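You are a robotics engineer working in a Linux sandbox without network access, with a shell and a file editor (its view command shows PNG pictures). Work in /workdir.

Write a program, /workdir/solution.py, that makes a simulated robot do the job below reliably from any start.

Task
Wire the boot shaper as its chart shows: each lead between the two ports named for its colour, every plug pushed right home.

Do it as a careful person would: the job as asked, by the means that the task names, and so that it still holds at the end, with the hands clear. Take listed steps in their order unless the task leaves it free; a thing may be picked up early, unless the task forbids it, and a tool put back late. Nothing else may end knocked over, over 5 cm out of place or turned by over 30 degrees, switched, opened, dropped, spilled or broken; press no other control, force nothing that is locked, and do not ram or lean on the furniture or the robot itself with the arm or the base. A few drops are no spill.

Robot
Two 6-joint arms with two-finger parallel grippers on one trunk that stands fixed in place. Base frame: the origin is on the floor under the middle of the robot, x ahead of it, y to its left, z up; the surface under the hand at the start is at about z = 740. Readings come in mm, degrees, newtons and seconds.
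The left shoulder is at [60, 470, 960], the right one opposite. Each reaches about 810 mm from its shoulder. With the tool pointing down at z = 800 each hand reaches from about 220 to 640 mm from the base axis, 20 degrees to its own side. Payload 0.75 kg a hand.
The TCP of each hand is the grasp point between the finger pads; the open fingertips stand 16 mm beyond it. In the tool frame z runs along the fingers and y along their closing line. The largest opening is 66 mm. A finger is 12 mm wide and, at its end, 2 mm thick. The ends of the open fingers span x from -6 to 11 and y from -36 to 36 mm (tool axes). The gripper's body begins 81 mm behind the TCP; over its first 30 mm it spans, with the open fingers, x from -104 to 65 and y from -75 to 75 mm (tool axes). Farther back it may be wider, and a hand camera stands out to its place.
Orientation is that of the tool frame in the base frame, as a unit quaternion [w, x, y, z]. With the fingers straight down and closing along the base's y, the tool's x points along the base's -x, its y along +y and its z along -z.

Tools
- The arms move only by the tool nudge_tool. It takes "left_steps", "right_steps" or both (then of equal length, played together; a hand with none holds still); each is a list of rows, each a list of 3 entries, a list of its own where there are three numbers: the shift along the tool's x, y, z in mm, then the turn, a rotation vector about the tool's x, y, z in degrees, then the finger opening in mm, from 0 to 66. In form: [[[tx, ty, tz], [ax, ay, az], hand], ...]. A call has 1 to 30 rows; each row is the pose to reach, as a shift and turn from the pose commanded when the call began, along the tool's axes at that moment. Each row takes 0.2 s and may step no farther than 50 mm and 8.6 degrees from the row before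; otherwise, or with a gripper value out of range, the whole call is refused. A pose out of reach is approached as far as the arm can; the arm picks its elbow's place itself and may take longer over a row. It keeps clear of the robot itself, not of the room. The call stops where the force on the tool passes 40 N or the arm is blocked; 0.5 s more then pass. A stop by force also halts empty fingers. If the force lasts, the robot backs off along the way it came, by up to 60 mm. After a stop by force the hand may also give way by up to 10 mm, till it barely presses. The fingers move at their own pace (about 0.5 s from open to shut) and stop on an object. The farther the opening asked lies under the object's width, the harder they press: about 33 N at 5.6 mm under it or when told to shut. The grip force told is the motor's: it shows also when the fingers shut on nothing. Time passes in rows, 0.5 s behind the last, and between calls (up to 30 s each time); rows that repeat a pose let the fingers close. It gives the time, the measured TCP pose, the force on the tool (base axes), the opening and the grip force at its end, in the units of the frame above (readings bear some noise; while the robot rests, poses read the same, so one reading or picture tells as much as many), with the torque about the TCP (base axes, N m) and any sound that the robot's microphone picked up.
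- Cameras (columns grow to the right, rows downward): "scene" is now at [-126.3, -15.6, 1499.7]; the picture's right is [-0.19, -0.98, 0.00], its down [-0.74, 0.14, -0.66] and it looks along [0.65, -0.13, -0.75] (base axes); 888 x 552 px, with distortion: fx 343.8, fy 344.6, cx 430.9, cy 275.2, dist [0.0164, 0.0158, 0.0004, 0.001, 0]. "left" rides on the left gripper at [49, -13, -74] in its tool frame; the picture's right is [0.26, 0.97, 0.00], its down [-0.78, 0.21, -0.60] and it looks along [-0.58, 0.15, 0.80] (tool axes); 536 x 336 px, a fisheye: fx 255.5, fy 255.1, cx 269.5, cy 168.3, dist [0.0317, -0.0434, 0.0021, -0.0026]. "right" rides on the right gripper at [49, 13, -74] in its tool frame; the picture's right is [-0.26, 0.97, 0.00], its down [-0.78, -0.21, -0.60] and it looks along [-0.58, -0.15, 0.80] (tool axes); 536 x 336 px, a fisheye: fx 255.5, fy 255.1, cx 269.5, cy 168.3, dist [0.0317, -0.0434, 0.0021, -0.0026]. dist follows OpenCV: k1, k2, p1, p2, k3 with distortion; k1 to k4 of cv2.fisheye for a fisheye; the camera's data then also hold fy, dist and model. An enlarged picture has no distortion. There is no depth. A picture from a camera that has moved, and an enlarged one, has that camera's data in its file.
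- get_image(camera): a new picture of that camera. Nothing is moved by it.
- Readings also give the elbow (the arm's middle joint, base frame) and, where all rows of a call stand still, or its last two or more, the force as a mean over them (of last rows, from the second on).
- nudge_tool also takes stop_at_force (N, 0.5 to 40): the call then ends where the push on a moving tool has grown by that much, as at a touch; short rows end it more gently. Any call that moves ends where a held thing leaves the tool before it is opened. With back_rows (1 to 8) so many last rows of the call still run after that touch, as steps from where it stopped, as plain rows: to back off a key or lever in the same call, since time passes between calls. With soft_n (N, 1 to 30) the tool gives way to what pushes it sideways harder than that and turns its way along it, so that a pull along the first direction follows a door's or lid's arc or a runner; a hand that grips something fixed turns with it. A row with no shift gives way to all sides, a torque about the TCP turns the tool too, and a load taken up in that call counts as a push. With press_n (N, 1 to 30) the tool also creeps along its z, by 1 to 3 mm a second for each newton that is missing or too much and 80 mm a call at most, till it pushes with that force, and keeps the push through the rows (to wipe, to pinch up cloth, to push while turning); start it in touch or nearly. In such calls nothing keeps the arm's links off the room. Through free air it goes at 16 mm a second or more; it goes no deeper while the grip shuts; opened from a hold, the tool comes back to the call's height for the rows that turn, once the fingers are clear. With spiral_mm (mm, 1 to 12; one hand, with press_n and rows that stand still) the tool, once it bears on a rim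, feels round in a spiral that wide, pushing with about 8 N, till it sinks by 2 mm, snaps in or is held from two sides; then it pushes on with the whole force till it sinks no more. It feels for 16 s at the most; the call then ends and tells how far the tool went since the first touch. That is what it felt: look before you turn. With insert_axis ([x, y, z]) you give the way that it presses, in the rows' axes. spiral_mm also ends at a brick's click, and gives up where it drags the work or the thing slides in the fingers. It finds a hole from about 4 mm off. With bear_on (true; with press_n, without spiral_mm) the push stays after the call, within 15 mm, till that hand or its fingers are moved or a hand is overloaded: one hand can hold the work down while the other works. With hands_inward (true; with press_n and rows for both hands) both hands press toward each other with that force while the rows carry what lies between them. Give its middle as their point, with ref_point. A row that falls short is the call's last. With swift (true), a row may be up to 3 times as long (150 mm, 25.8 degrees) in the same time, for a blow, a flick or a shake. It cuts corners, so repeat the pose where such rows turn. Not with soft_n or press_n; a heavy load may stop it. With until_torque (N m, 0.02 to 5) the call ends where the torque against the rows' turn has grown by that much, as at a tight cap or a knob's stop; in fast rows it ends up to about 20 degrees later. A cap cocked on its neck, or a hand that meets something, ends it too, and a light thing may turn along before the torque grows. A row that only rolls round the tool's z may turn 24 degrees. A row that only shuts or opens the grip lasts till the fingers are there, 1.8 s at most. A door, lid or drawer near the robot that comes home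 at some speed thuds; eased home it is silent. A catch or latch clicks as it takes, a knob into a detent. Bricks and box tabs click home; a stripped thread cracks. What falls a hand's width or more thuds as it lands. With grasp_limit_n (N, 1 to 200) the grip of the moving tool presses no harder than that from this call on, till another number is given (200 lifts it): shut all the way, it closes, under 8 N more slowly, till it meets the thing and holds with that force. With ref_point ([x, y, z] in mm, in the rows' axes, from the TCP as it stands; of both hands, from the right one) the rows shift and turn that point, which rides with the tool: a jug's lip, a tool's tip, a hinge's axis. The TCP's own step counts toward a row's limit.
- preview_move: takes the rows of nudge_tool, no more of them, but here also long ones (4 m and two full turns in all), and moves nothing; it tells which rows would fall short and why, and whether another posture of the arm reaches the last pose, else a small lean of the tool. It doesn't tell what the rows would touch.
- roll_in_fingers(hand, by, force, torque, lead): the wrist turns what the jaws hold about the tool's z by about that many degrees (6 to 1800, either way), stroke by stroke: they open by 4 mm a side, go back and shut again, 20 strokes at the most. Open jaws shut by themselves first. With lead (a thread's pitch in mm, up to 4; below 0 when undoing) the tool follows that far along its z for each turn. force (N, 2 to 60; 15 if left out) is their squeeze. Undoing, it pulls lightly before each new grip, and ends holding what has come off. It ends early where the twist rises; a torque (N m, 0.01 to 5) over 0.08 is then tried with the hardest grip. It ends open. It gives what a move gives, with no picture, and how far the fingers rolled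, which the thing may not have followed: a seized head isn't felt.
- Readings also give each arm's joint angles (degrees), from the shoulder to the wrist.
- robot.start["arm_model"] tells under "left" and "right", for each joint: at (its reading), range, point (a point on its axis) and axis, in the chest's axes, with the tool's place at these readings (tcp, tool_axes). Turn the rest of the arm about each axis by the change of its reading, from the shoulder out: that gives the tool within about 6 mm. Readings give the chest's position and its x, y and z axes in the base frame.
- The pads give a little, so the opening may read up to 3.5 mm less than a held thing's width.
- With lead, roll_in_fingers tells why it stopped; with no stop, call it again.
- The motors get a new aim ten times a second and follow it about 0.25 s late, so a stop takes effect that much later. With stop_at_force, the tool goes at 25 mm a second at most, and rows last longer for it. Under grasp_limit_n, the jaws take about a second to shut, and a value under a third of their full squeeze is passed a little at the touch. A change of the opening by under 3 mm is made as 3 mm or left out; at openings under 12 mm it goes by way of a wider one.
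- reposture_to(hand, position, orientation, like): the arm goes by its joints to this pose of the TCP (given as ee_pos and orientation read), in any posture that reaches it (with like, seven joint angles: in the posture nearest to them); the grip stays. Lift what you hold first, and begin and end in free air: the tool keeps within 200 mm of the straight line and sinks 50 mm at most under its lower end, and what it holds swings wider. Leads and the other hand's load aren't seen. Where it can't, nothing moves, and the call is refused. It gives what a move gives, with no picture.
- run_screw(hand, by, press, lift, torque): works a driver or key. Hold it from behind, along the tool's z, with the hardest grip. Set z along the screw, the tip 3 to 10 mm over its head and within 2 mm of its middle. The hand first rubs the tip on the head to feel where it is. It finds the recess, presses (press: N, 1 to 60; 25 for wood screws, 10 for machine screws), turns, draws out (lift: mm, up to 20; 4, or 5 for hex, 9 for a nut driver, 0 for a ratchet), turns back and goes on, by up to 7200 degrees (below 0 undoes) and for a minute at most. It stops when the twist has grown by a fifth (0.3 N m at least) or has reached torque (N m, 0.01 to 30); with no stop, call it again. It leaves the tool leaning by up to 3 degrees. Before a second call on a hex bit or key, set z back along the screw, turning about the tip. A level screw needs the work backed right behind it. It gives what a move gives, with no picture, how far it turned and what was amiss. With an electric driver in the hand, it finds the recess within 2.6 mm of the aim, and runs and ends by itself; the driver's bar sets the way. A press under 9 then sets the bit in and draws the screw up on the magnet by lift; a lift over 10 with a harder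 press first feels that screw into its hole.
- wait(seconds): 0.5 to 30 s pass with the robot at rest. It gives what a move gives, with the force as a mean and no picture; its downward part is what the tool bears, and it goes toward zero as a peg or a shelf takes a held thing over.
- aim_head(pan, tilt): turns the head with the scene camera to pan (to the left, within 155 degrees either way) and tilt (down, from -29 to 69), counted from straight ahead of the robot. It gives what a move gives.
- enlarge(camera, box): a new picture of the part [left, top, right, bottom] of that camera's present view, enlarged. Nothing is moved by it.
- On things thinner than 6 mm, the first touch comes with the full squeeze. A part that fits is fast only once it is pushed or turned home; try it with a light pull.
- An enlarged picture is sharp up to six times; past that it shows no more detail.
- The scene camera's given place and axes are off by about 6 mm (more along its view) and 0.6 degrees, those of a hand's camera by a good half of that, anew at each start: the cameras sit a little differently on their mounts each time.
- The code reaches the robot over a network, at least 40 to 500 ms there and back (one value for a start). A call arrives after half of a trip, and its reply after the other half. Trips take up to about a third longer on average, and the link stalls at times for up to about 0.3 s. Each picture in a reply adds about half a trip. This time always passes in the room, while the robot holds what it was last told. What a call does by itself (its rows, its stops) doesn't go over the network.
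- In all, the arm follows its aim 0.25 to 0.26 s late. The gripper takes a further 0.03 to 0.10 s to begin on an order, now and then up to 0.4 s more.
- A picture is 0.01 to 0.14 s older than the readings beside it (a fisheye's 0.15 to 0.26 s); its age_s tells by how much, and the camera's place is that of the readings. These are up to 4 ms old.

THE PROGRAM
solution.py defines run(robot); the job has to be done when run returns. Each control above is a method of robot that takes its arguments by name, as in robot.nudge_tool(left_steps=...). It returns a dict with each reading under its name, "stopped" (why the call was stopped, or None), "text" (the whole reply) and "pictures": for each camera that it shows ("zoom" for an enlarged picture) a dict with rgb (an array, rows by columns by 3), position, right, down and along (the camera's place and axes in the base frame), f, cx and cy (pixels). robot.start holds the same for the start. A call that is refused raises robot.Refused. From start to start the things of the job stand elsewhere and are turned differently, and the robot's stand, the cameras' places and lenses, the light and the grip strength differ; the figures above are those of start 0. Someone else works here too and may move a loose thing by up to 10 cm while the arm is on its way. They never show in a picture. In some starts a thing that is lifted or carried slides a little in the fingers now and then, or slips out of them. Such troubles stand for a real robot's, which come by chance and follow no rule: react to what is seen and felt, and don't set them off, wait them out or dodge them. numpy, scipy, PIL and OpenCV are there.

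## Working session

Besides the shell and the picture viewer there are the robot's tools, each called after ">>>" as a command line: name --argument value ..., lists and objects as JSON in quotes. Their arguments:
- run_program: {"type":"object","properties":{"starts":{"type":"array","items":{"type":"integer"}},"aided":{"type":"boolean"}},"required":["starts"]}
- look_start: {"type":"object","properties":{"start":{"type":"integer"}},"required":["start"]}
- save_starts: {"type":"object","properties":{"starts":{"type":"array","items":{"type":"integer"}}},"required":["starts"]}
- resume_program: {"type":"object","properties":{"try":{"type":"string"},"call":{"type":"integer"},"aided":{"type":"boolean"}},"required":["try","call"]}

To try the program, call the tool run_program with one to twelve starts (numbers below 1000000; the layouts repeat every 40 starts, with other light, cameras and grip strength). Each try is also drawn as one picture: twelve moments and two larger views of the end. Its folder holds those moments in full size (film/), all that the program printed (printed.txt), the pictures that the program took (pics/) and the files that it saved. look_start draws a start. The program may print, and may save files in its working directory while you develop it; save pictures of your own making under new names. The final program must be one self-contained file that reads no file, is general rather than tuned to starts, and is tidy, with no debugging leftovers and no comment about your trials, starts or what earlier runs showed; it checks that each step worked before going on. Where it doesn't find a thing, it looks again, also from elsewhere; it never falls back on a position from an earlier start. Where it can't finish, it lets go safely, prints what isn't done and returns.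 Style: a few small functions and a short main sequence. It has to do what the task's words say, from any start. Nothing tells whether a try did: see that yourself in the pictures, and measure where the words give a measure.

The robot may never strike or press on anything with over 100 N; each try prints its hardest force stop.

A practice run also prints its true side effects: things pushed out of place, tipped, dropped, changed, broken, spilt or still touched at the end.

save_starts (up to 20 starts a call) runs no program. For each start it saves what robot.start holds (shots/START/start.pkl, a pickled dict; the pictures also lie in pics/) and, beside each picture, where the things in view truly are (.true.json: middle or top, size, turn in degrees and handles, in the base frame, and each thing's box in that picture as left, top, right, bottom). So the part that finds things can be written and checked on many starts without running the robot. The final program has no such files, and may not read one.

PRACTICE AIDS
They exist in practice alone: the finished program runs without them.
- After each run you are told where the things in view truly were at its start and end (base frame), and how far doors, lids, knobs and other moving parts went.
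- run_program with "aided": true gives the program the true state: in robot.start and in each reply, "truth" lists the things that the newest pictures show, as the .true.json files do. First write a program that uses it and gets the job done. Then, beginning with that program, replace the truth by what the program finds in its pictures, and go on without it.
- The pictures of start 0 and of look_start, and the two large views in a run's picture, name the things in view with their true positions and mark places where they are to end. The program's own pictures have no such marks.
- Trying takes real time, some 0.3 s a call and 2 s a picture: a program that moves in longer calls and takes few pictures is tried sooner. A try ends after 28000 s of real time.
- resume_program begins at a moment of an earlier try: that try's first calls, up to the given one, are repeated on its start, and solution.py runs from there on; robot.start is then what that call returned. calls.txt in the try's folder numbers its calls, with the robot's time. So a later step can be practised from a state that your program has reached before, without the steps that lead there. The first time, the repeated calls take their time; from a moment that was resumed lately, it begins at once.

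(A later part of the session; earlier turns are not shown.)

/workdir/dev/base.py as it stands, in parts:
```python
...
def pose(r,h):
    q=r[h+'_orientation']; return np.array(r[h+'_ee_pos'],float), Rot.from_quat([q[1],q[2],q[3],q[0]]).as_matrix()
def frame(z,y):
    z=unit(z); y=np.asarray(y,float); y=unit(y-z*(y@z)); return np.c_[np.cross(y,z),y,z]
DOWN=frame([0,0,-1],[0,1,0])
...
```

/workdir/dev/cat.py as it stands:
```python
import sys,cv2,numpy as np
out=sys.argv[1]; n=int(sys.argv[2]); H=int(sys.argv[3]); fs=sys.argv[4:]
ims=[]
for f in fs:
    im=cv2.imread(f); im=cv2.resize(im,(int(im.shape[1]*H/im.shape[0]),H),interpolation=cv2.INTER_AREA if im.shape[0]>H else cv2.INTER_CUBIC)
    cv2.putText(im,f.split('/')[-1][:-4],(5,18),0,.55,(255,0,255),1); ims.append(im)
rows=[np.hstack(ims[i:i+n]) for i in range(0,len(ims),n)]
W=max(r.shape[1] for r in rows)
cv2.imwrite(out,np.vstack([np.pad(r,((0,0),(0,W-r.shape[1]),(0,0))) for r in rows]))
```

View /workdir/tmp/a.png

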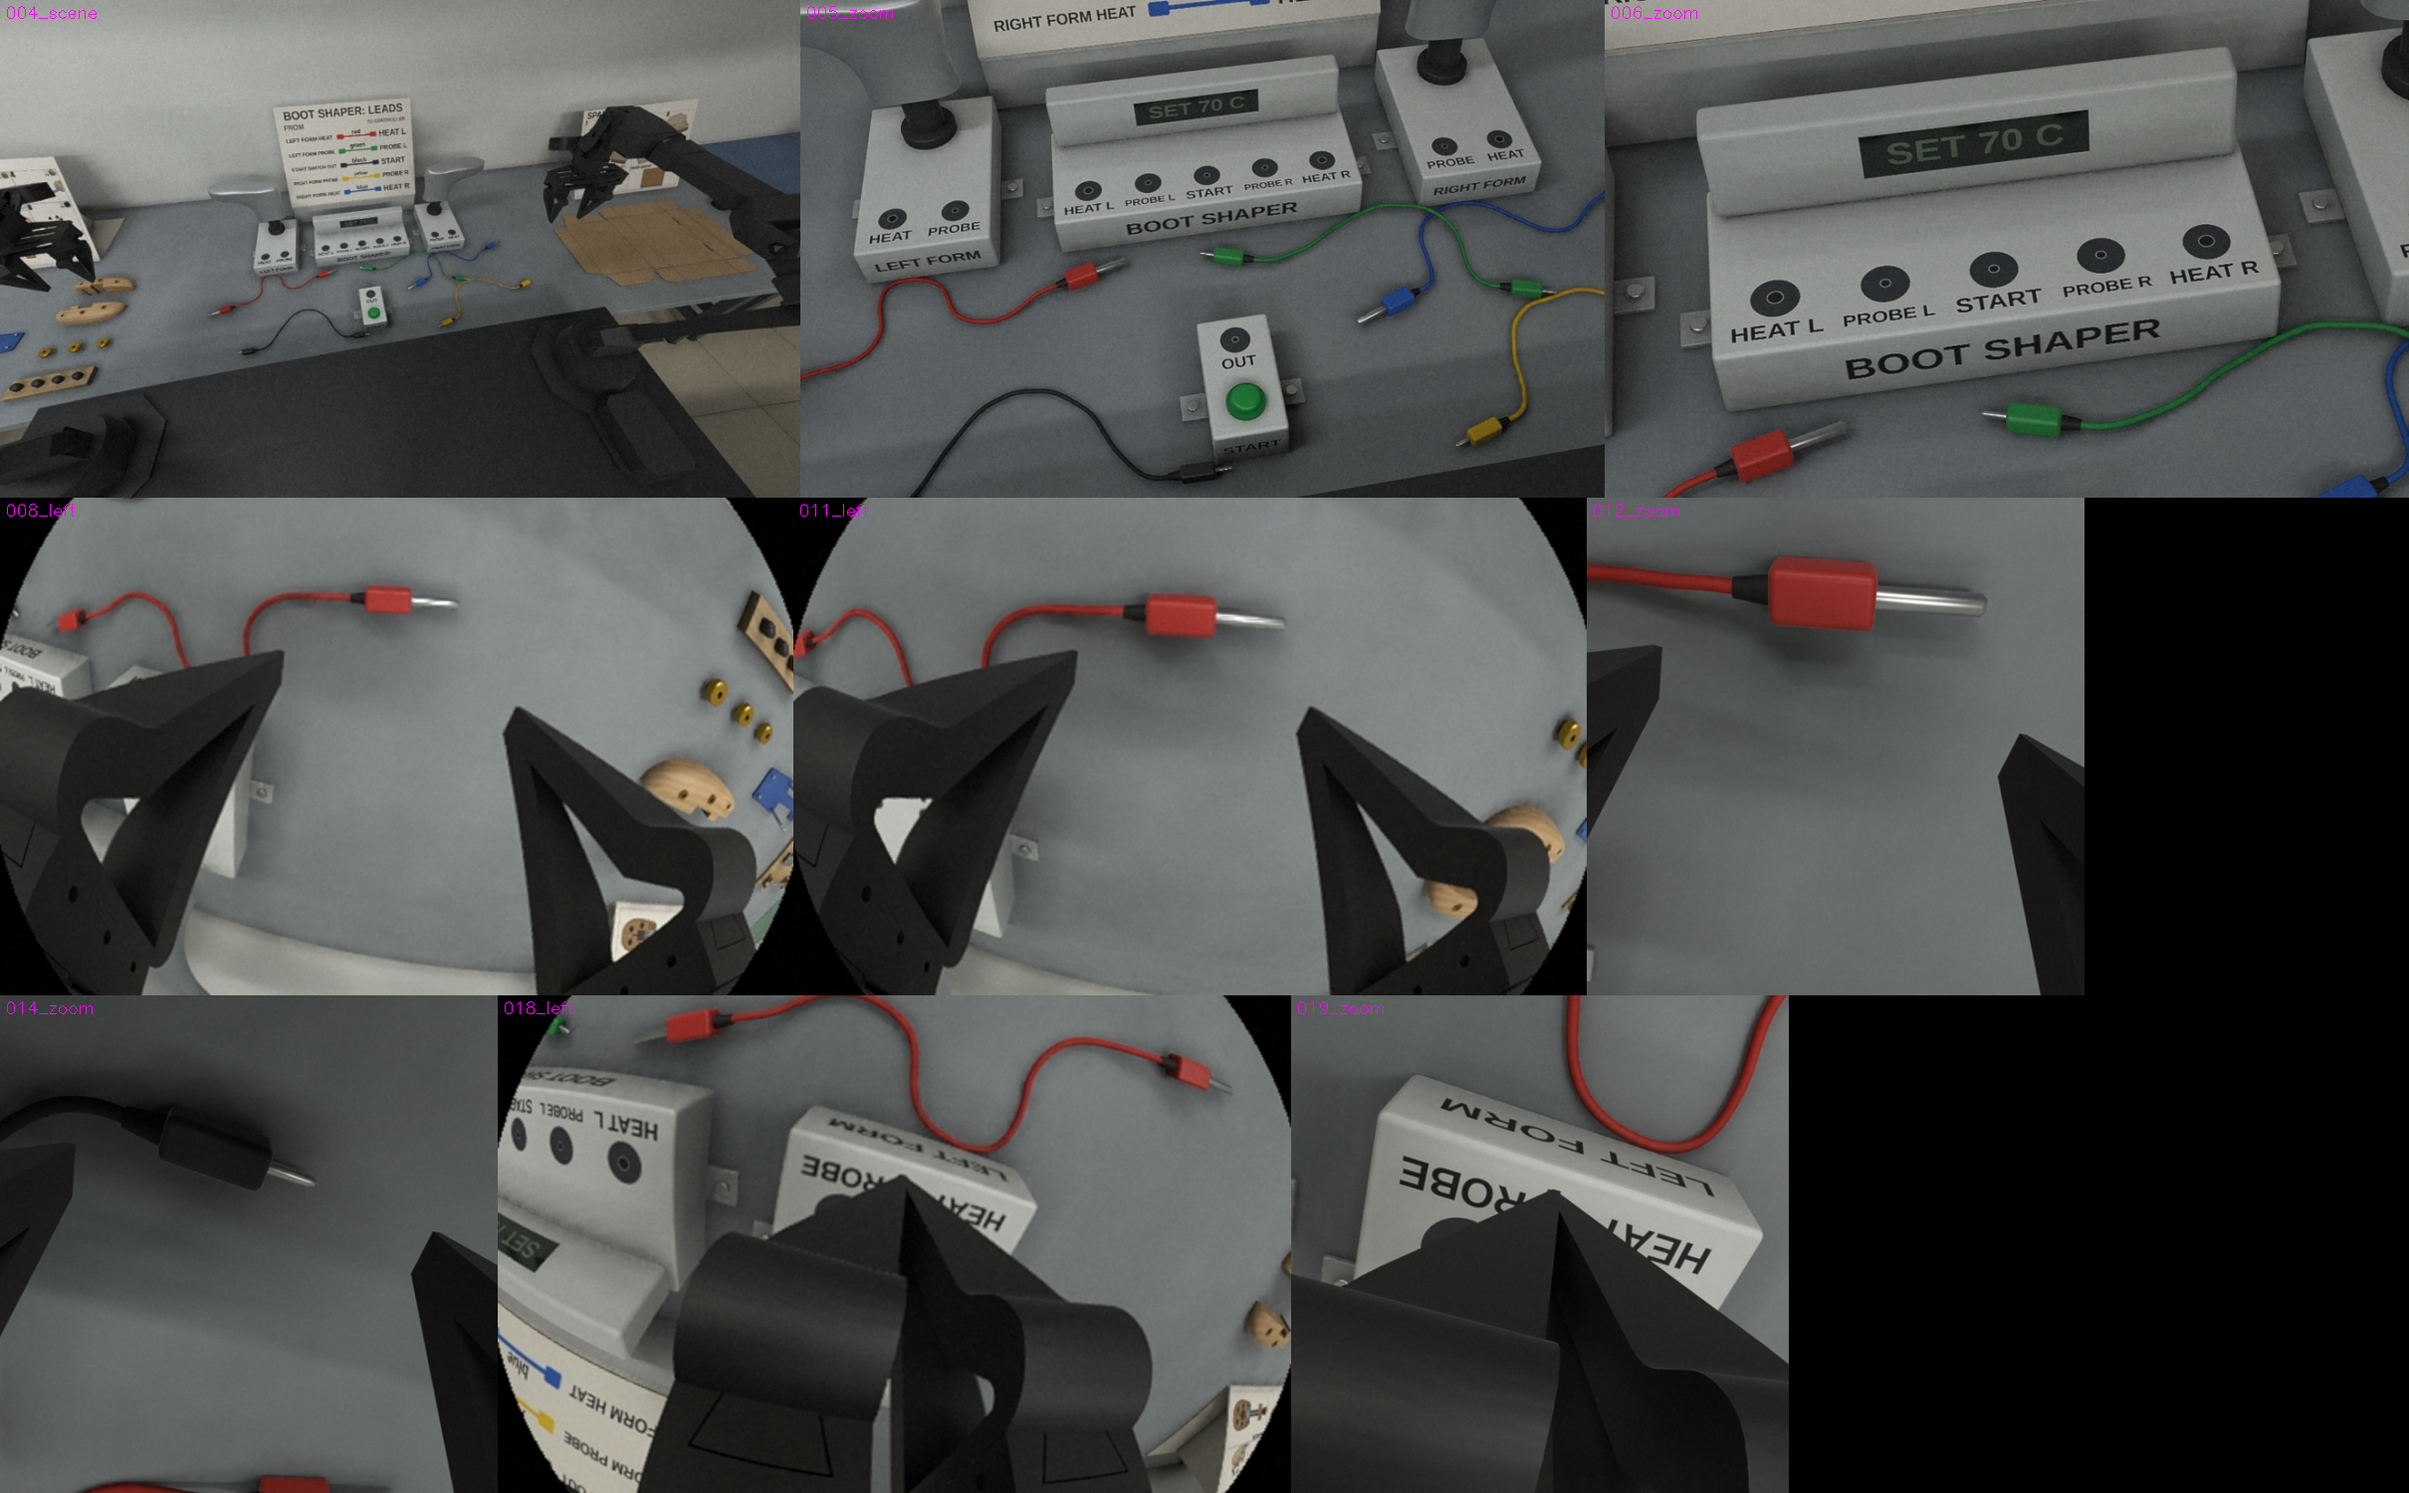

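```bash
cd /workdir && cat > dev/kin.py <<'E'
import numpy as np
from scipy.spatial.transform import Rotation as Rot
SH={'left':np.array([60.,470,960]),'right':np.array([60.,-470,960])}
L1=np.hypot(300,59.55); A1=np.arctan2(59.55,300); L2=300.; L3=199.8
def rx(a): c,s=np.cos(a),np.sin(a); return np.array([[1,0,0],[0,c,-s],[0,s,c]])
def ry(a): c,s=np.cos(a),np.sin(a); return np.array([[c,0,s],[0,1,0],[-s,0,c]])
def rz(a): c,s=np.cos(a),np.sin(a); return np.array([[c,-s,0],[s,c,0],[0,0,1]])
TOOL=ry(np.pi/2)
def fk(h,q,full=False):
    R1=rz(q[0]); R2=R1@ry(q[1]); e=SH[h]+R2@[59.55,0,300]
    R3=R2@ry(q[2]-np.pi/2); w=e+R3@[L2,0,0]
    R4=R3@rx(q[3]); R5=R4@ry(q[4]); R6=R5@rx(q[5]); p=w+R6@[L3,0,0]
    if full:
        ax=np.array([R1[:,2],R2[:,1],R3[:,1],R4[:,0],R5[:,1],R6[:,0]]); pt=np.array([SH[h],SH[h],e,w,w,w])
        return p,R6@TOOL,np.c_[np.cross(ax,p-pt),ax].T
    return p,R6@TOOL
def ik(h,p,R,near=None):
    w=p-L3*R[:,2]-SH[h]; r=np.hypot(w[0],w[1]); d=np.hypot(r,w[2])
    c=(L1**2+d*d-L2**2)/(2*L1*d)
    if abs(c)>1: return None
    up=np.arctan2(r,w[2])-np.arccos(c); q1=np.arctan2(w[1],w[0]); q2=up-A1
    fo=np.arctan2(r-L1*np.sin(up),w[2]-L1*np.cos(up)); q3=fo-q2
    M=(rz(q1)@ry(fo-np.pi/2)).T@R@TOOL.T
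    q5=np.arccos(np.clip(M[0,0],-1,1)); q4=np.arctan2(M[1,0],-M[2,0]); q6=np.arctan2(M[0,1],M[0,2])
    return np.array([q1,q2,q3,q4,q5,q6])
if __name__=='__main__':
    import pickle
    np.set_printoptions(precision=2,suppress=True)
    for s in range(6):
        r=pickle.load(open(f'/workdir/shots/{s}/start.pkl','rb'))
        for h in SH:
            q=r[h+'_orientation']; R=Rot.from_quat([q[1],q[2],q[3],q[0]]).as_matrix(); p=np.array(r[h+'_ee_pos'])
            k=ik(h,p,R); print(h,np.degrees(k),r['arm_model'][h]['at'],fk(h,k)[0]-p)
E
python3 dev/kin.py
cat dev/base.py > solution.py; sed '/^if __name__/,$d' dev/kin.py >> solution.py; cat >> solution.py <<'E'
import time
def tilt(az,th):
    az,th=np.radians(az),np.radians(th); d=np.array([np.cos(az),np.sin(az),0])
    return frame(d*np.sin(th)-np.array([0,0,np.cos(th)]),[-d[1],d[0],0])
class T:
    def __init__(s,robot):
        s.r=robot; s.last=robot.start; s.c={h:(pose(robot.start,h)[0],DOWN) for h in SH}; s.log=[]; s.gap=66
    def path(s,h,poses,hold=2,**kw):
        p0,R0=s.c[h]
        rows=[[(R0.T@(p-p0)).tolist(),Rot.from_matrix(R0.T@R).as_rotvec(degrees=True).tolist(),s.gap] for p,R in poses]
        rows+=[rows[-1]]*hold
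        s.last=s.r.nudge_tool(**{h+'_steps':rows},**kw); s.c[h]=poses[-1]
        s.log.append((h,poses,{k:v for k,v in s.last.items() if k not in('pictures','truth')}))
        if s.last['stopped']: print('STOP',s.last['stopped'])
    def go(s,h,p,R,hold=2,step=35):
        p0,R0=s.c[h]; p=np.array(p,float); a=Rot.from_matrix(R0.T@R).as_rotvec()
        n=int(max(1,np.ceil(np.linalg.norm(p-p0)/step),np.ceil(np.degrees(np.linalg.norm(a))/7)))
        s.path(h,[(p0+(p-p0)*k/n,R0@Rot.from_rotvec(a*k/n).as_matrix()) for k in range(1,n+1)],hold)
def run(robot):
    t=T(robot); rng=np.random.default_rng(0); t0=time.time()
    t.go('right',[300,-400,1050],DOWN)
    for h,p,R in [('left',[430,150,900],tilt(-20,50)),('right',[430,-200,900],tilt(20,50))]:
        t.go(h,p,R); q0=ik(h,np.array(p,float),R)
        for j in range(6):
            for a in [2,1.7,1.4,1.1,.8,.5,0,-2,-1,0,1,0]:
                q=q0.copy(); q[j]+=np.radians(a)*(1 if j<3 else 2); t.path(h,[fk(h,q)],3)
        for k in range(20):
            t.path(h,[fk(h,q0+np.radians(rng.normal(size=6)*[.6,.6,.6,1,1,1]))],3)
        t.go(h,[300,400 if h=='left' else -400,1050],DOWN)
    print('real',time.time()-t0,t.last['t'])
    pickle.dump(t.log,open('log.pkl','wb'))
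    # the left hand seen from the side by the right hand
    t.go('left',[380,120,900],DOWN)
    t.go('right',[380,-110,980],tilt(90,50))
    pickle.dump(robot.get_image(camera='right'),open('side.pkl','wb'))
    pickle.dump(robot.enlarge(camera='right',box=[120,0,420,200]),open('sidez.pkl','wb'))
    t.go('right',[300,-400,1050],DOWN)
    t.go('left',[330,0,1000],tilt(-90,0)@Rot.from_rotvec([0,0,0]).as_matrix())
    t.go('left',[330,0,1000],Rot.from_rotvec([0,-0.8,0]).as_matrix()@tilt(-90,0))
    pickle.dump(robot.enlarge(camera='scene',box=[250,80,530,300]),open('sidez2.pkl','wb'))
    print('real',time.time()-t0,t.last['t'])
E
```

```text
left [-55.31  33.1   53.7   -0.14  94.   -55.2 ] [55.32, 33.11, 0.0, 53.7, 0.13, 94.07, 55.2] [ 0. -0.  0.]
right [ 38.01  -3.01  81.79  -0.06 101.7   37.88] [37.95, -2.97, 0.0, 81.76, 0.01, 101.74, 37.79] [0. 0. 0.]
left [-51.17  13.1   73.67  -0.05  93.71 -51.06] [51.17, 13.13, 0.0, 73.66, 0.09, 93.76, 51.06] [-0.  0.  0.]
right [59.72  9.55 74.72  0.01 96.39 59.61] [59.73, 9.55, 0.0, 74.73, 0.01, 96.37, 59.61] [0. 0. 0.]
left [-50.47   8.67  81.11   0.03  90.78 -50.36] [50.46, 8.71, 0.0, 81.05, 0.0, 90.86, 50.3] [-0.  0.  0.]
right [ 59.67   8.98  71.55  -0.05 100.24  59.54] [59.65, 9.02, 0.0, 71.55, 0.02, 100.22, 59.54] [0. 0. 0.]
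left [-61.06  22.5   55.35  -0.02 102.81 -61.07] [61.09, 22.57, 0.0, 55.24, 0.05, 102.91, 61.02] [ 0. -0. -0.]
right [ 49.73   4.99  74.08  -0.05 101.34  49.83] [49.77, 4.99, 0.0, 74.07, -0.09, 101.37, 49.78] [0. 0. 0.]
left [-60.98  20.25  63.81   0.03  96.71 -60.87] [60.95, 20.31, 0.0, 63.73, 0.07, 96.82, 60.8] [ 0. -0.  0.]
right [40.06  5.48 87.56  0.03 87.52 39.94] [40.05, 5.49, 0.0, 87.59, 0.05, 87.47, 39.87] [0. 0. 0.]
left [-39.9    4.41  82.85   0.04  93.23 -39.79] [39.84, 4.48, 0.0, 82.8, -0.01, 93.35, 39.73] [-0.  0. -0.]
right [61.58 23.81 58.82  0.03 98.03 61.58] [61.57, 23.84, 0.0, 58.79, 0.04, 98.07, 61.54] [-0. -0.  0.]
```

>>> run_program --starts '[0,1]'

```text
start 0: the program ran to its end; ended at 355 s after 197 calls; force stops 0; side effects: none; picture: runs/005_start0/film.png
truly, at the start (base frame, mm): red lead middle [444.0, 217.0, 743.0]; red plug middle [387.0, 353.0, 747.0], turned -83.0 degrees; red plug middle [464.0, 67.0, 747.0], turned -72.0 degrees; green lead middle [460.0, -212.0, 744.0]; green plug middle [462.0, -58.0, 746.0], turned 117.0 degrees; green plug middle [376.0, -324.0, 746.0], turned 0.0 degrees; black lead middle [305.0, 131.0, 743.0]; black plug middle [258.0, 273.0, 746.0], turned -17.0 degrees; black plug middle [251.0, -7.0, 746.0], turned -166.0 degrees; yellow lead middle [329.0, -356.0, 743.0]; yellow plug middle [244.0, -239.0, 746.0], turned 1.0 degrees; yellow plug middle [326.0, -506.0, 746.0], turned -146.0 degrees; blue lead middle [455.0, -315.0, 743.0]; blue plug middle [379.0, -193.0, 747.0], turned -38.0 degrees; blue plug middle [485.0, -470.0, 747.0], turned -82.0 degrees
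truly, at the end (base frame, mm): red lead middle [444.0, 217.0, 743.0]; red plug middle [387.0, 353.0, 747.0], turned -83.0 degrees; red plug middle [464.0, 67.0, 747.0], turned -72.0 degrees; green lead middle [460.0, -212.0, 744.0]; green plug middle [462.0, -58.0, 746.0], turned 117.0 degrees; green plug middle [376.0, -324.0, 746.0], turned 0.0 degrees; black lead middle [305.0, 131.0, 743.0]; black plug middle [258.0, 273.0, 746.0], turned -17.0 degrees; black plug middle [251.0, -7.0, 746.0], turned -166.0 degrees; yellow lead middle [329.0, -356.0, 743.0]; yellow plug middle [244.0, -239.0, 746.0], turned 1.0 degrees; yellow plug middle [326.0, -506.0, 746.0], turned -146.0 degrees; blue lead middle [455.0, -315.0, 743.0]; blue plug middle [379.0, -193.0, 747.0], turned -38.0 degrees; blue plug middle [485.0, -470.0, 747.0], turned -82.0 degrees
real 338.2474946975708 334.3
real 359.6333875656128 354.3

start 1: the program ran to its end; ended at 349 s after 197 calls; force stops 0; side effects: none; picture: runs/005_start1/film.png
truly, at the start (base frame, mm): red lead middle [518.0, 400.0, 743.0]; red plug middle [427.0, 519.0, 747.0], turned -59.0 degrees; red plug middle [523.0, 239.0, 747.0], turned -79.0 degrees; green lead middle [410.0, -222.0, 744.0]; green plug middle [355.0, -84.0, 746.0], turned -4.0 degrees; green plug middle [374.0, -366.0, 746.0], turned -87.0 degrees; black lead middle [453.0, 285.0, 743.0]; black plug middle [362.0, 404.0, 746.0], turned 2.0 degrees; black plug middle [447.0, 137.0, 746.0], turned -147.0 degrees; yellow lead middle [361.0, -267.0, 743.0]; yellow plug middle [303.0, -131.0, 746.0], turned 41.0 degrees; yellow plug middle [331.0, -411.0, 746.0], turned 132.0 degrees; blue lead middle [509.0, -202.0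, 751.0]; blue plug middle [510.0, -48.0, 747.0], turned -71.0 degrees; blue plug middle [507.0, -344.0, 747.0], turned -77.0 degrees
truly, at the end (base frame, mm): red lead middle [518.0, 400.0, 743.0]; red plug middle [427.0, 519.0, 747.0], turned -59.0 degrees; red plug middle [523.0, 239.0, 747.0], turned -79.0 degrees; green lead middle [410.0, -222.0, 744.0]; green plug middle [355.0, -84.0, 746.0], turned -4.0 degrees; green plug middle [374.0, -366.0, 746.0], turned -87.0 degrees; black lead middle [453.0, 285.0, 743.0]; black plug middle [362.0, 404.0, 746.0], turned 2.0 degrees; black plug middle [447.0, 137.0, 746.0], turned -147.0 degrees; yellow lead middle [361.0, -267.0, 743.0]; yellow plug middle [303.0, -131.0, 746.0], turned 41.0 degrees; yellow plug middle [331.0, -411.0, 746.0], turned 132.0 degrees; blue lead middle [509.0, -202.0, 751.0]; blue plug middle [507.0, -344.0, 747.0], turned -77.0 degrees; spares box lid flap middle [472.0, -627.0, 741.0], turned to 0.0 degrees (shut 90.0, open 0.0)
truly, parts that move: spares box lid flap turns from 90 (shut) to 0 (open) degrees: 0 at the start, 0 to 0 on the way, 0 at the end
real 327.61122131347656 328.9
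real 349.9519531726837 348.7
```

```bash
ls /workdir/runs
```

```text
002_start1
004_start0
005_start0
005_start1
```

```bash
cd /workdir && cat > dev/fr.py <<'E'
import pickle,sys; sys.path.insert(0,'dev')
from kin import *; from base import pose
np.set_printoptions(precision=2,suppress=True,linewidth=170)
L=pickle.load(open(sys.argv[1],'rb'))
for i,(h,ps,r) in enumerate(L[:int(sys.argv[2])]):
    qc=ik(h,*ps[-1]); p,R=pose(r,h); q=ik(h,p,R)
    J=fk(h,q,True)[2]; tau=J.T@np.r_[np.array(r[h+'_contact_force'])/1000,r[h+'_moment']]
    if i==1: q0=qc
    if i>=1 :
        j=(i-2)//12
        if 2<=i<74: print(j,'cmd %.2f  got %.2f  tau %.2f'%(np.degrees(qc-q0)[j],np.degrees(q-q0)[j],tau[j]), np.degrees(q-qc) if (i-2)%12==0 else '')
        elif i<84: print(np.degrees(q-qc),tau,p-ps[-1][0])
E
python3 dev/fr.py runs/005_start0/log.pkl 95; python3 dev/cat.py tmp/a.png 3 500 $(ls runs/005_start0/pics/*.png | tail -3) $(ls runs/005_start1/pics/*.png | tail -3)
```

```text
[-0.06  0.45 -0.6  -3.34 -0.13  3.56] [-1.3   0.89 -3.02  0.37 -0.87 -0.08] [-0.7 -0.9 -3.4]
0 cmd 2.00  got 1.70  tau -1.34 [-0.3   0.4  -0.41 -2.54  0.08  2.68]
0 cmd 1.70  got 1.71  tau -0.76 
0 cmd 1.40  got 1.51  tau 0.10 
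0 cmd 1.10  got 1.25  tau 0.25 
0 cmd 0.80  got 0.78  tau -0.03 
0 cmd 0.50  got 0.64  tau -0.03 
0 cmd -0.00  got 0.17  tau 0.36 
0 cmd -2.00  got -1.92  tau 0.32 
0 cmd -1.00  got -1.16  tau -1.16 
0 cmd -0.00  got -0.08  tau -0.05 
0 cmd 1.00  got 0.74  tau 0.14 
0 cmd -0.00  got 0.16  tau 0.83 
1 cmd 2.00  got 0.68  tau -1.81 [ 0.15 -1.32 -0.22 -2.88 -0.19  2.62]
1 cmd 1.70  got 0.79  tau -1.09 
1 cmd 1.40  got 0.79  tau -0.74 
1 cmd 1.10  got 0.78  tau 0.03 
1 cmd 0.80  got 0.73  tau 1.13 
1 cmd 0.50  got 0.74  tau 1.40 
1 cmd 0.00  got 0.72  tau 2.75 
1 cmd -2.00  got -1.18  tau 3.30 
1 cmd -1.00  got -1.24  tau -0.09 
1 cmd 0.00  got -1.27  tau -1.72 
1 cmd 1.00  got -0.34  tau -0.85 
1 cmd 0.00  got -0.33  tau -0.19 
2 cmd 2.00  got 1.61  tau -2.83 [-0.01 -0.33 -0.39 -1.84 -0.17  2.12]
2 cmd 1.70  got 1.62  tau -0.60 
2 cmd 1.40  got 1.53  tau 1.88 
2 cmd 1.10  got 1.35  tau 2.85 
2 cmd 0.80  got 0.96  tau 3.22 
2 cmd 0.50  got 0.69  tau 2.56 
2 cmd 0.00  got 0.38  tau 2.43 
2 cmd -2.00  got -1.61  tau 1.29 
2 cmd -1.00  got -1.58  tau -1.93 
2 cmd 0.00  got -0.70  tau -2.36 
2 cmd 1.00  got 0.38  tau -2.24 
2 cmd 0.00  got 0.26  tau 3.11 
3 cmd 4.00  got -0.42  tau -0.49 [-0.01 -0.4   0.01 -4.42 -0.18  4.24]
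3 cmd 3.40  got 0.17  tau -0.07 
3 cmd 2.80  got -0.38  tau -0.15 
3 cmd 2.20  got -1.61  tau -0.13 
3 cmd 1.60  got -1.76  tau -0.09 
3 cmd 1.00  got -2.14  tau 0.04 
3 cmd -0.00  got -3.13  tau -0.02 
3 cmd -4.00  got -6.62  tau 0.02 
3 cmd -2.00  got -6.37  tau -0.20 
3 cmd -0.00  got -3.56  tau -0.17 
3 cmd 2.00  got -1.95  tau -0.01 
3 cmd -0.00  got -3.56  tau 0.02 
4 cmd 4.00  got 3.48  tau -0.43 [ 0.13 -0.44 -0.24 -2.8  -0.52  3.04]
4 cmd 3.40  got 3.20  tau -0.21 
4 cmd 2.80  got 2.77  tau -0.04 
4 cmd 2.20  got 2.16  tau 0.41 
4 cmd 1.60  got 1.83  tau 0.59 
4 cmd 1.00  got 0.68  tau 0.26 
4 cmd 0.00  got -0.08  tau 0.25 
4 cmd -4.00  got -4.40  tau -0.18 
4 cmd -2.00  got -2.51  tau -0.10 
4 cmd 0.00  got -0.46  tau -0.27 
4 cmd 2.00  got 1.40  tau -0.11 
4 cmd 0.00  got -0.15  tau 0.55 
5 cmd 4.00  got 7.49  tau 0.05 [ 0.16 -0.47 -0.19 -3.57 -0.39  3.49]
5 cmd 3.40  got 6.38  tau 0.02 
5 cmd 2.80  got 5.74  tau -0.09 
5 cmd 2.20  got 6.18  tau 0.08 
5 cmd 1.60  got 5.02  tau 0.11 
5 cmd 1.00  got 4.42  tau 0.08 
5 cmd 0.00  got 2.60  tau -0.08 
5 cmd -4.00  got -1.32  tau -0.08 
5 cmd -2.00  got 1.41  tau -0.01 
5 cmd 0.00  got 4.18  tau 0.04 
5 cmd 2.00  got 5.11  tau 0.09 
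5 cmd 0.00  got 4.17  tau 0.08 
[ 0.05 -0.35 -0.58 -3.49 -0.26  3.63] [-0.7   0.02 -1.72  0.32 -0.27  0.05] [ 0.1  -1.05  3.04]
[-0.04 -0.96  0.26 -2.32 -0.25  2.67] [-0.02 -0.26  2.08 -0.26  0.49  0.04] [-2.47  0.79  4.14]
[ 0.18 -0.29  0.25 -3.27 -0.27  3.39] [ 0.87  0.11  1.55 -0.3   0.46 -0.08] [-2.15  3.34 -2.35]
[-0.16 -1.02 -0.44 -3.72 -0.12  3.75] [-0.71 -0.84 -1.02  0.15 -0.03 -0.  ] [-1.02 -1.75  7.72]
[-0.12 -0.44 -0.05 -3.48 -0.34  3.59] [-0.34  0.52  0.73 -0.09 -0.21  0.01] [-2.99 -0.18  0.51]
[ 0.13 -0.25 -0.43 -3.27 -0.45  3.15] [ 0.21 -0.45 -1.86  0.19 -0.36 -0.09] [-0.35 -0.41  1.24]
[-0.12 -0.33 -0.59 -3.7   0.18  3.41] [-0.61  0.03 -2.15  0.18 -0.3  -0.13] [-0.08 -0.79  3.14]
[ 0.02 -0.83 -0.22 -2.04 -0.66  2.58] [-0.45 -0.96 -1.22  0.25 -0.3   0.06] [-0.97 -2.06  5.7 ]
[-0.01 -1.11 -0.17 -2.47 -0.1   2.63] [-0.05 -1.81 -0.58  0.05  0.31 -0.04] [-0.37 -0.45  7.88]
[ 0.17 -0.57 -0.15 -4.08 -0.04  4.  ] [ 0.89 -0.14  1.22 -0.2   0.7  -0.04] [-0.59  2.38  1.95]
```

View /workdir/tmp/a.png

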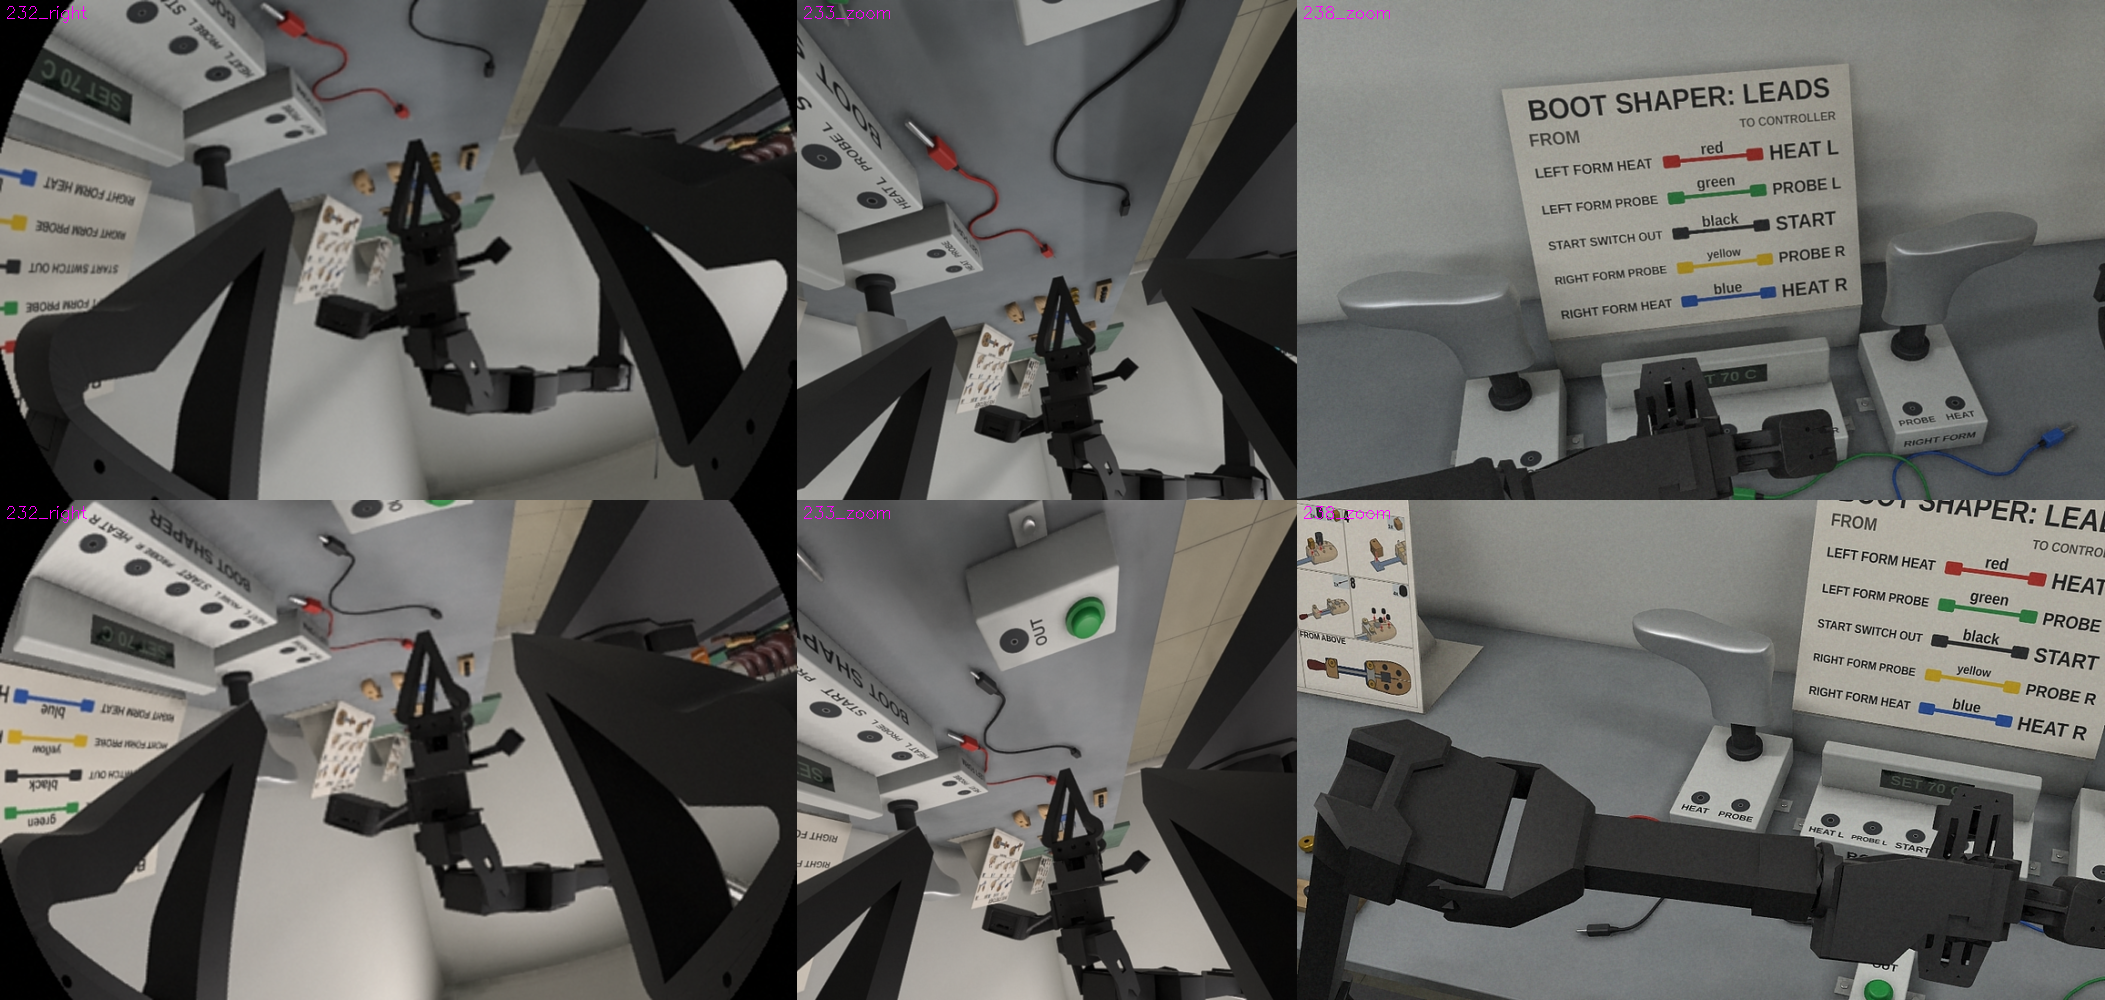

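```bash
cd /workdir && cat > dev/fr2.py <<'E'
import pickle,sys; sys.path.insert(0,'dev')
from kin import *; from base import pose,DOWN
np.set_printoptions(precision=2,suppress=True,linewidth=170)
def joints(r,h):
    a=np.array(r[h+'_joint angles'])[[0,1,3,4,5,6]]
    return a*([-1,1,1,-1,1,-1] if h=='left' else 1)
for s in (0,1):
  L=pickle.load(open(f'runs/005_start{s}/log.pkl','rb')); st=pickle.load(open(f'shots/{s}/start.pkl','rb'))
  for H in SH:
    p0,R0=pose(st,H)
    for hyp in (0,1):
        E=[];T=[];D=[]
        for h,ps,r in L:
            if h!=H or len(ps)>1: continue
            p,R=ps[-1]
            if hyp: A=R0@DOWN.T; p=p0+A@(p-p0); R=A@R
            qc=np.degrees(ik(h,p,R)); q=joints(r,h); E.append(q-qc); D.append(q-np.degrees(ik(h,*pose(r,h))))
            T.append(fk(h,np.radians(q),True)[2].T@np.r_[np.array(r[h+'_contact_force'])/1000,r[h+'_moment']])
        E=np.array(E);T=np.array(T)
        print(s,H,hyp,'mid',(E.max(0)+E.min(0))/2,'half',(E.max(0)-E.min(0))/2)
    print('   q',q,'ikdiff',np.mean(D,0),np.std(D,0))
    for j in range(6):
        c=np.polyfit(T[:,j],E[:,j],1); print('   j',j,'deg/Nm %.3f res %.3f'%(c[0],np.std(E[:,j]-np.polyval(c,T[:,j]))),'tau range',T[:,j].min().round(2),T[:,j].max().round(2))
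L=pickle.load(open(f'runs/005_start0/log.pkl','rb'))
for h,ps,r in L[1:40]: print(r['t'],np.array(r[h+'_ee_pos']),ps[-1][0],joints(r,h),r[h+'_contact_force'])
E
python3 dev/fr2.py
```

```text
0 left 0 mid [ 0.08 -0.24 -0.17 -3.24 -0.31  3.54] half [0.38 1.05 0.55 1.41 0.52 1.13]
0 left 1 mid [ 0.03 -0.04  0.08 -0.38 -0.2   0.32] half [0.38 1.02 0.57 1.3  0.53 1.09]
   q [ -49.5   14.5  119.3   86.7   22.9 -104.8] ikdiff [ 0.    0.01 -0.01 -0.15 -0.02  0.19] [0.04 0.04 0.05 0.2  0.07 0.19]
   j 0 deg/Nm 0.072 res 0.106 tau range -1.35 1.23
   j 1 deg/Nm 0.351 res 0.243 tau range -1.82 3.3
   j 2 deg/Nm 0.109 res 0.158 tau range -3.0 3.33
   j 3 deg/Nm 1.064 res 0.511 tau range -0.5 0.4
   j 4 deg/Nm 0.004 res 0.187 tau range -1.15 0.73
   j 5 deg/Nm 1.136 res 0.532 tau range -0.16 0.12
0 right 0 mid [-0.18  0.27  0.25  2.18 -0.37 -2.22] half [0.38 1.05 0.54 1.85 0.46 1.85]
0 right 1 mid [-0.16  0.42  0.07  0.97 -0.2  -0.85] half [0.38 1.04 0.55 1.85 0.46 1.85]
   q [  43.3    9.9  126.6 -101.1   15.1  115.6] ikdiff [-0.01  0.01 -0.02  0.14 -0.04 -0.19] [0.05 0.04 0.04 0.27 0.07 0.27]
   j 0 deg/Nm 0.003 res 0.146 tau range -1.12 0.98
   j 1 deg/Nm 0.389 res 0.270 tau range -1.73 2.65
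   j 2 deg/Nm 0.115 res 0.144 tau range -2.36 2.96
   j 3 deg/Nm 2.301 res 0.678 tau range -0.33 0.35
   j 4 deg/Nm 0.199 res 0.172 tau range -0.81 0.57
   j 5 deg/Nm 3.284 res 0.703 tau range -0.13 0.13
1 left 0 mid [ 0.04  0.26 -0.07 -1.9  -0.28  2.02] half [0.34 1.25 0.55 1.25 0.6  1.25]
1 left 1 mid [ 0.02  0.37 -0.08 -0.47 -0.17  0.44] half [0.34 1.24 0.55 1.17 0.6  1.2 ]
   q [ -49.4   14.8  119.4   88.6   22.6 -106.5] ikdiff [ 0.    0.01 -0.02 -0.15 -0.02  0.19] [0.04 0.04 0.05 0.19 0.08 0.18]
   j 0 deg/Nm 0.085 res 0.113 tau range -0.89 0.93
   j 1 deg/Nm 0.406 res 0.250 tau range -1.76 3.39
   j 2 deg/Nm 0.125 res 0.137 tau range -2.51 2.9
   j 3 deg/Nm 1.061 res 0.528 tau range -0.45 0.32
   j 4 deg/Nm 0.155 res 0.210 tau range -1.01 1.01
   j 5 deg/Nm 0.973 res 0.539 tau range -0.13 0.13
1 right 0 mid [-0.26  0.09  0.03  2.73 -0.71 -2.62] half [0.46 1.07 0.48 1.8  0.5  1.75]
1 right 1 mid [-0.2   0.31  0.03  0.21 -0.56  0.17] half [0.46 1.06 0.49 1.56 0.51 1.61]
   q [  43.     9.8  126.5 -101.1   15.   115.7] ikdiff [-0.02  0.01 -0.02  0.13 -0.03 -0.18] [0.04 0.04 0.04 0.22 0.08 0.21]
   j 0 deg/Nm 0.137 res 0.116 tau range -0.89 0.8
   j 1 deg/Nm 0.359 res 0.228 tau range -2.06 3.03
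   j 2 deg/Nm 0.120 res 0.133 tau range -2.39 2.9
   j 3 deg/Nm 1.023 res 0.640 tau range -0.26 0.34
   j 4 deg/Nm 0.158 res 0.162 tau range -0.79 0.52
   j 5 deg/Nm 4.366 res 0.587 tau range -0.12 0.14
5.1 [429.3 149.1 896.6] [430. 150. 900.] [ -49.9   15.   118.4   85.6   22.3 -105.4] [7.1, -10.5, -3.4]
6.8 [439.1 161.5 896.7] [440.94 163.11 900.  ] [ -48.    15.   118.6   86.4   22.3 -106.2] [6.0, -8.5, -1.3]
8.6 [438.5 161.2 896.7] [439.33 161.12 900.  ] [ -48.1   14.9  118.7   86.3   22.3 -106.3] [7.6, -8.9, -3.9]
10.3 [437.4 160.3 896.4] [437.71 159.14 900.  ] [ -48.3   14.9  118.7   86.2   22.3 -106.3] [4.9, -3.4, -3.4]
12.0 [435.8 158.7 896.5] [436.07 157.16 900.  ] [ -48.5   14.9  118.8   86.4   22.2 -106.3] [4.6, -3.5, -2.9]
13.8 [433.5 156.  896.4] [434.43 155.2  900.  ] [ -49.    14.9  118.8   86.1   22.3 -106.3] [3.8, -2.5, -3.7]
15.5 [432.8 154.9 896.9] [432.78 153.24 900.  ] [ -49.1   14.8  118.8   86.3   22.3 -106.3] [4.0, -3.6, -3.8]
17.2 [428.9 152.9 895.2] [430. 150. 900.] [ -49.6   14.8  118.8   84.3   22.3 -104.5] [-0.7, 1.8, -5.5]
19.0 [418.  138.9 897.2] [418.61 137.28 900.  ] [ -51.8   14.8  118.7   85.6   22.5 -105.8] [3.0, -1.8, -3.6]
20.7 [422.7 143.4 898. ] [424.36 143.59 900.  ] [ -50.9   14.7  118.8   86.5   22.4 -106.3] [4.2, -7.4, -2.2]
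22.5 [428.4 150.4 897.1] [430. 150. 900.] [ -49.9   14.7  118.8   85.8   22.3 -105.8] [1.0, -1.6, -2.4]
24.2 [432.7 155.  897.6] [435.53 156.51 900.  ] [ -49.1   14.7  118.8   86.1   22.2 -106. ] [1.6, -0.5, -1.6]
25.9 [428.9 152.4 896.6] [430. 150. 900.] [ -49.6   14.7  118.7   84.6   22.2 -104.8] [0.5, 2.0, -2.5]
27.7 [429.  151.9 892.7] [428.46 151.82 883.17] [ -49.6   15.3  118.7   85.9   22.2 -106.2] [-1.3, 2.0, 4.0]
29.4 [428.7 151.8 891.8] [428.71 151.52 885.69] [ -49.7   15.3  118.8   85.6   22.2 -105.7] [-1.4, 0.3, 2.4]
31.2 [428.4 152.  891.4] [428.96 151.23 888.21] [ -49.7   15.4  118.8   85.3   22.2 -105.3] [1.8, -0.2, 1.3]
32.9 [428.7 151.7 892. ] [429.2  150.95 890.73] [ -49.7   15.3  118.8   85.9   22.2 -105.9] [0.6, -1.2, -0.2]
34.6 [428.3 152.1 891.5] [429.43 150.68 893.26] [ -49.7   15.3  118.8   85.2   22.2 -105.2] [1.6, -0.4, -2.6]
36.4 [427.9 152.2 891.5] [429.65 150.41 895.79] [ -49.7   15.3  118.7   84.7   22.2 -104.6] [1.0, 0.2, -3.1]
38.1 [428.4 152.  891.9] [430. 150. 900.] [ -49.8   15.3  118.7   84.8   22.3 -105. ] [1.4, 0.4, -5.9]
39.8 [429.4 150.3 908.1] [431.16 148.63 916.9 ] [ -49.8   13.4  118.7   84.7   22.4 -104.8] [4.7, -3.8, -7.6]
41.6 [430.1 148.7 909.9] [430.63 149.26 908.44] [ -49.8   13.3  118.7   86.4   22.1 -106.2] [3.9, -5.8, -0.5]
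43.3 [429.  149.7 908.4] [430. 150. 900.] [ -49.8   13.4  118.7   85.1   22.1 -104.9] [-2.1, 3.4, 4.0]
45.0 [428.  150.3 900.2] [429.28 150.86 891.58] [ -49.8   14.3  118.7   84.6   22.1 -104.4] [-3.0, 4.8, 2.4]
46.8 [429.1 149.6 901.7] [430. 150. 900.] [ -49.8   14.3  118.7   86.2   22.1 -106.1] [3.9, -4.8, -0.4]
48.5 [422.5 157.7 891.1] [422.31 159.1  887.99] [ -49.8   14.2  120.6   86.7   22.1 -106.5] [4.4, -7.0, 0.1]
50.2 [422.1 158.8 890.2] [423.48 157.72 889.76] [ -49.7   14.2  120.7   86.    22.1 -105.9] [1.7, -3.2, -1.9]
51.9 [422.3 158.6 890.5] [424.64 156.34 891.55] [ -49.7   14.2  120.6   85.9   22.1 -105.8] [-3.1, 5.0, 0.4]
53.7 [422.8 157.5 891.8] [425.8  154.97 893.34] [ -49.7   14.2  120.4   85.8   22.1 -105.8] [-4.9, 5.9, -0.7]
55.5 [424.1 155.7 894.3] [426.96 153.6  895.15] [ -49.7   14.2  119.9   85.4   22.1 -105.5] [-5.5, 6.4, -1.1]
57.2 [425.  154.7 895.2] [428.1  152.25 896.96] [ -49.8   14.2  119.7   85.2   22.1 -105.3] [-4.0, 5.8, -0.5]
58.9 [426.7 153.  898. ] [430. 150. 900.] [ -49.8   14.2  119.4   85.9   22.3 -106.1] [-4.0, 6.4, 0.1]
60.7 [433.8 143.9 910.1] [437.42 141.22 912.42] [ -49.9   14.2  117.4   85.9   22.3 -105.9] [-3.3, 1.7, -0.4]
62.4 [433.1 144.3 909. ] [433.74 145.57 906.16] [ -49.9   14.2  117.4   84.9   22.3 -105. ] [2.6, -5.3, 0.2]
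64.1 [429.8 148.  903.9] [430. 150. 900.] [ -49.9   14.2  118.3   85.2   22.3 -105.4] [3.6, -6.2, 0.0]
65.9 [426.1 152.7 897.7] [426.19 154.51 893.94] [ -49.9   14.2  119.4   85.4   22.3 -105.7] [3.9, -4.5, 0.7]
67.6 [426.5 152.2 898.3] [430. 150. 900.] [ -49.9   14.2  119.3   85.5   22.3 -105.7] [-6.6, 4.8, -1.3]
69.3 [429.6 149.4 902.8] [432.3  147.15 903.84] [ -49.8   14.2  119.    88.3   22.2 -104.6] [-4.7, 4.9, -0.8]
71.1 [430.  148.6 903.6] [431.97 147.59 903.27] [ -49.8   14.2  118.9   88.9   22.1 -105.4] [-1.5, 0.1, -1.2]
```

```bash
cd /workdir && cat > dev/cam.py <<'E'
import numpy as np, cv2, json
class Cam:
    def __init__(s,p):
        s.p=np.array(p['position'],float); R=np.c_[p['right'],p['down'],p['along']].astype(float)
        u,_,v=np.linalg.svd(R); s.R=u@v
        s.K=np.array([[p['f'],0,p['cx']],[0,p.get('fy',p['f']),p['cy']],[0,0,1.]]); s.d=np.array(p.get('dist',np.zeros(5)),float); s.fish=p.get('model')=='fisheye'; s.rgb=p.get('rgb')
    def px(s,P):
        P=np.asarray(P,float); c=(P.reshape(-1,3)-s.p)@s.R
        if s.fish: o=cv2.fisheye.projectPoints(c[None],np.zeros(3),np.zeros(3),s.K,s.d)[0]
        else: o=cv2.projectPoints(c,np.zeros(3),np.zeros(3),s.K,s.d)[0]
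        return o.reshape(P.shape[:-1]+(2,))
    def ray(s,uv):
        uv=np.asarray(uv,float); a=uv.reshape(-1,1,2)
        n=(cv2.fisheye.undistortPoints(a,s.K,s.d) if s.fish else cv2.undistortPoints(a,s.K,s.d)).reshape(-1,2)
        return (np.c_[n,np.ones(len(n))]@s.R.T).reshape(uv.shape[:-1]+(3,))
    def at(s,uv,z):
        r=s.ray(uv); return s.p+r*((z-s.p[2])/r[...,2:])
def load(f):
    p=json.load(open(f[:-4]+'.json')); p['rgb']=cv2.imread(f)[...,::-1].copy(); return Cam(p)
E
cat > dev/t1.py <<'E'
import sys; sys.path.insert(0,'dev')
from cam import *
np.set_printoptions(precision=1,suppress=True)
c=load('runs/004_start0/pics/005_zoom.png')
im=cv2.resize(c.rgb[...,::-1],None,fx=2,fy=2,interpolation=cv2.INTER_CUBIC)
cv2.imwrite('tmp/a.png',im)
E
python3 dev/t1.py
```

```text
(no output)
```

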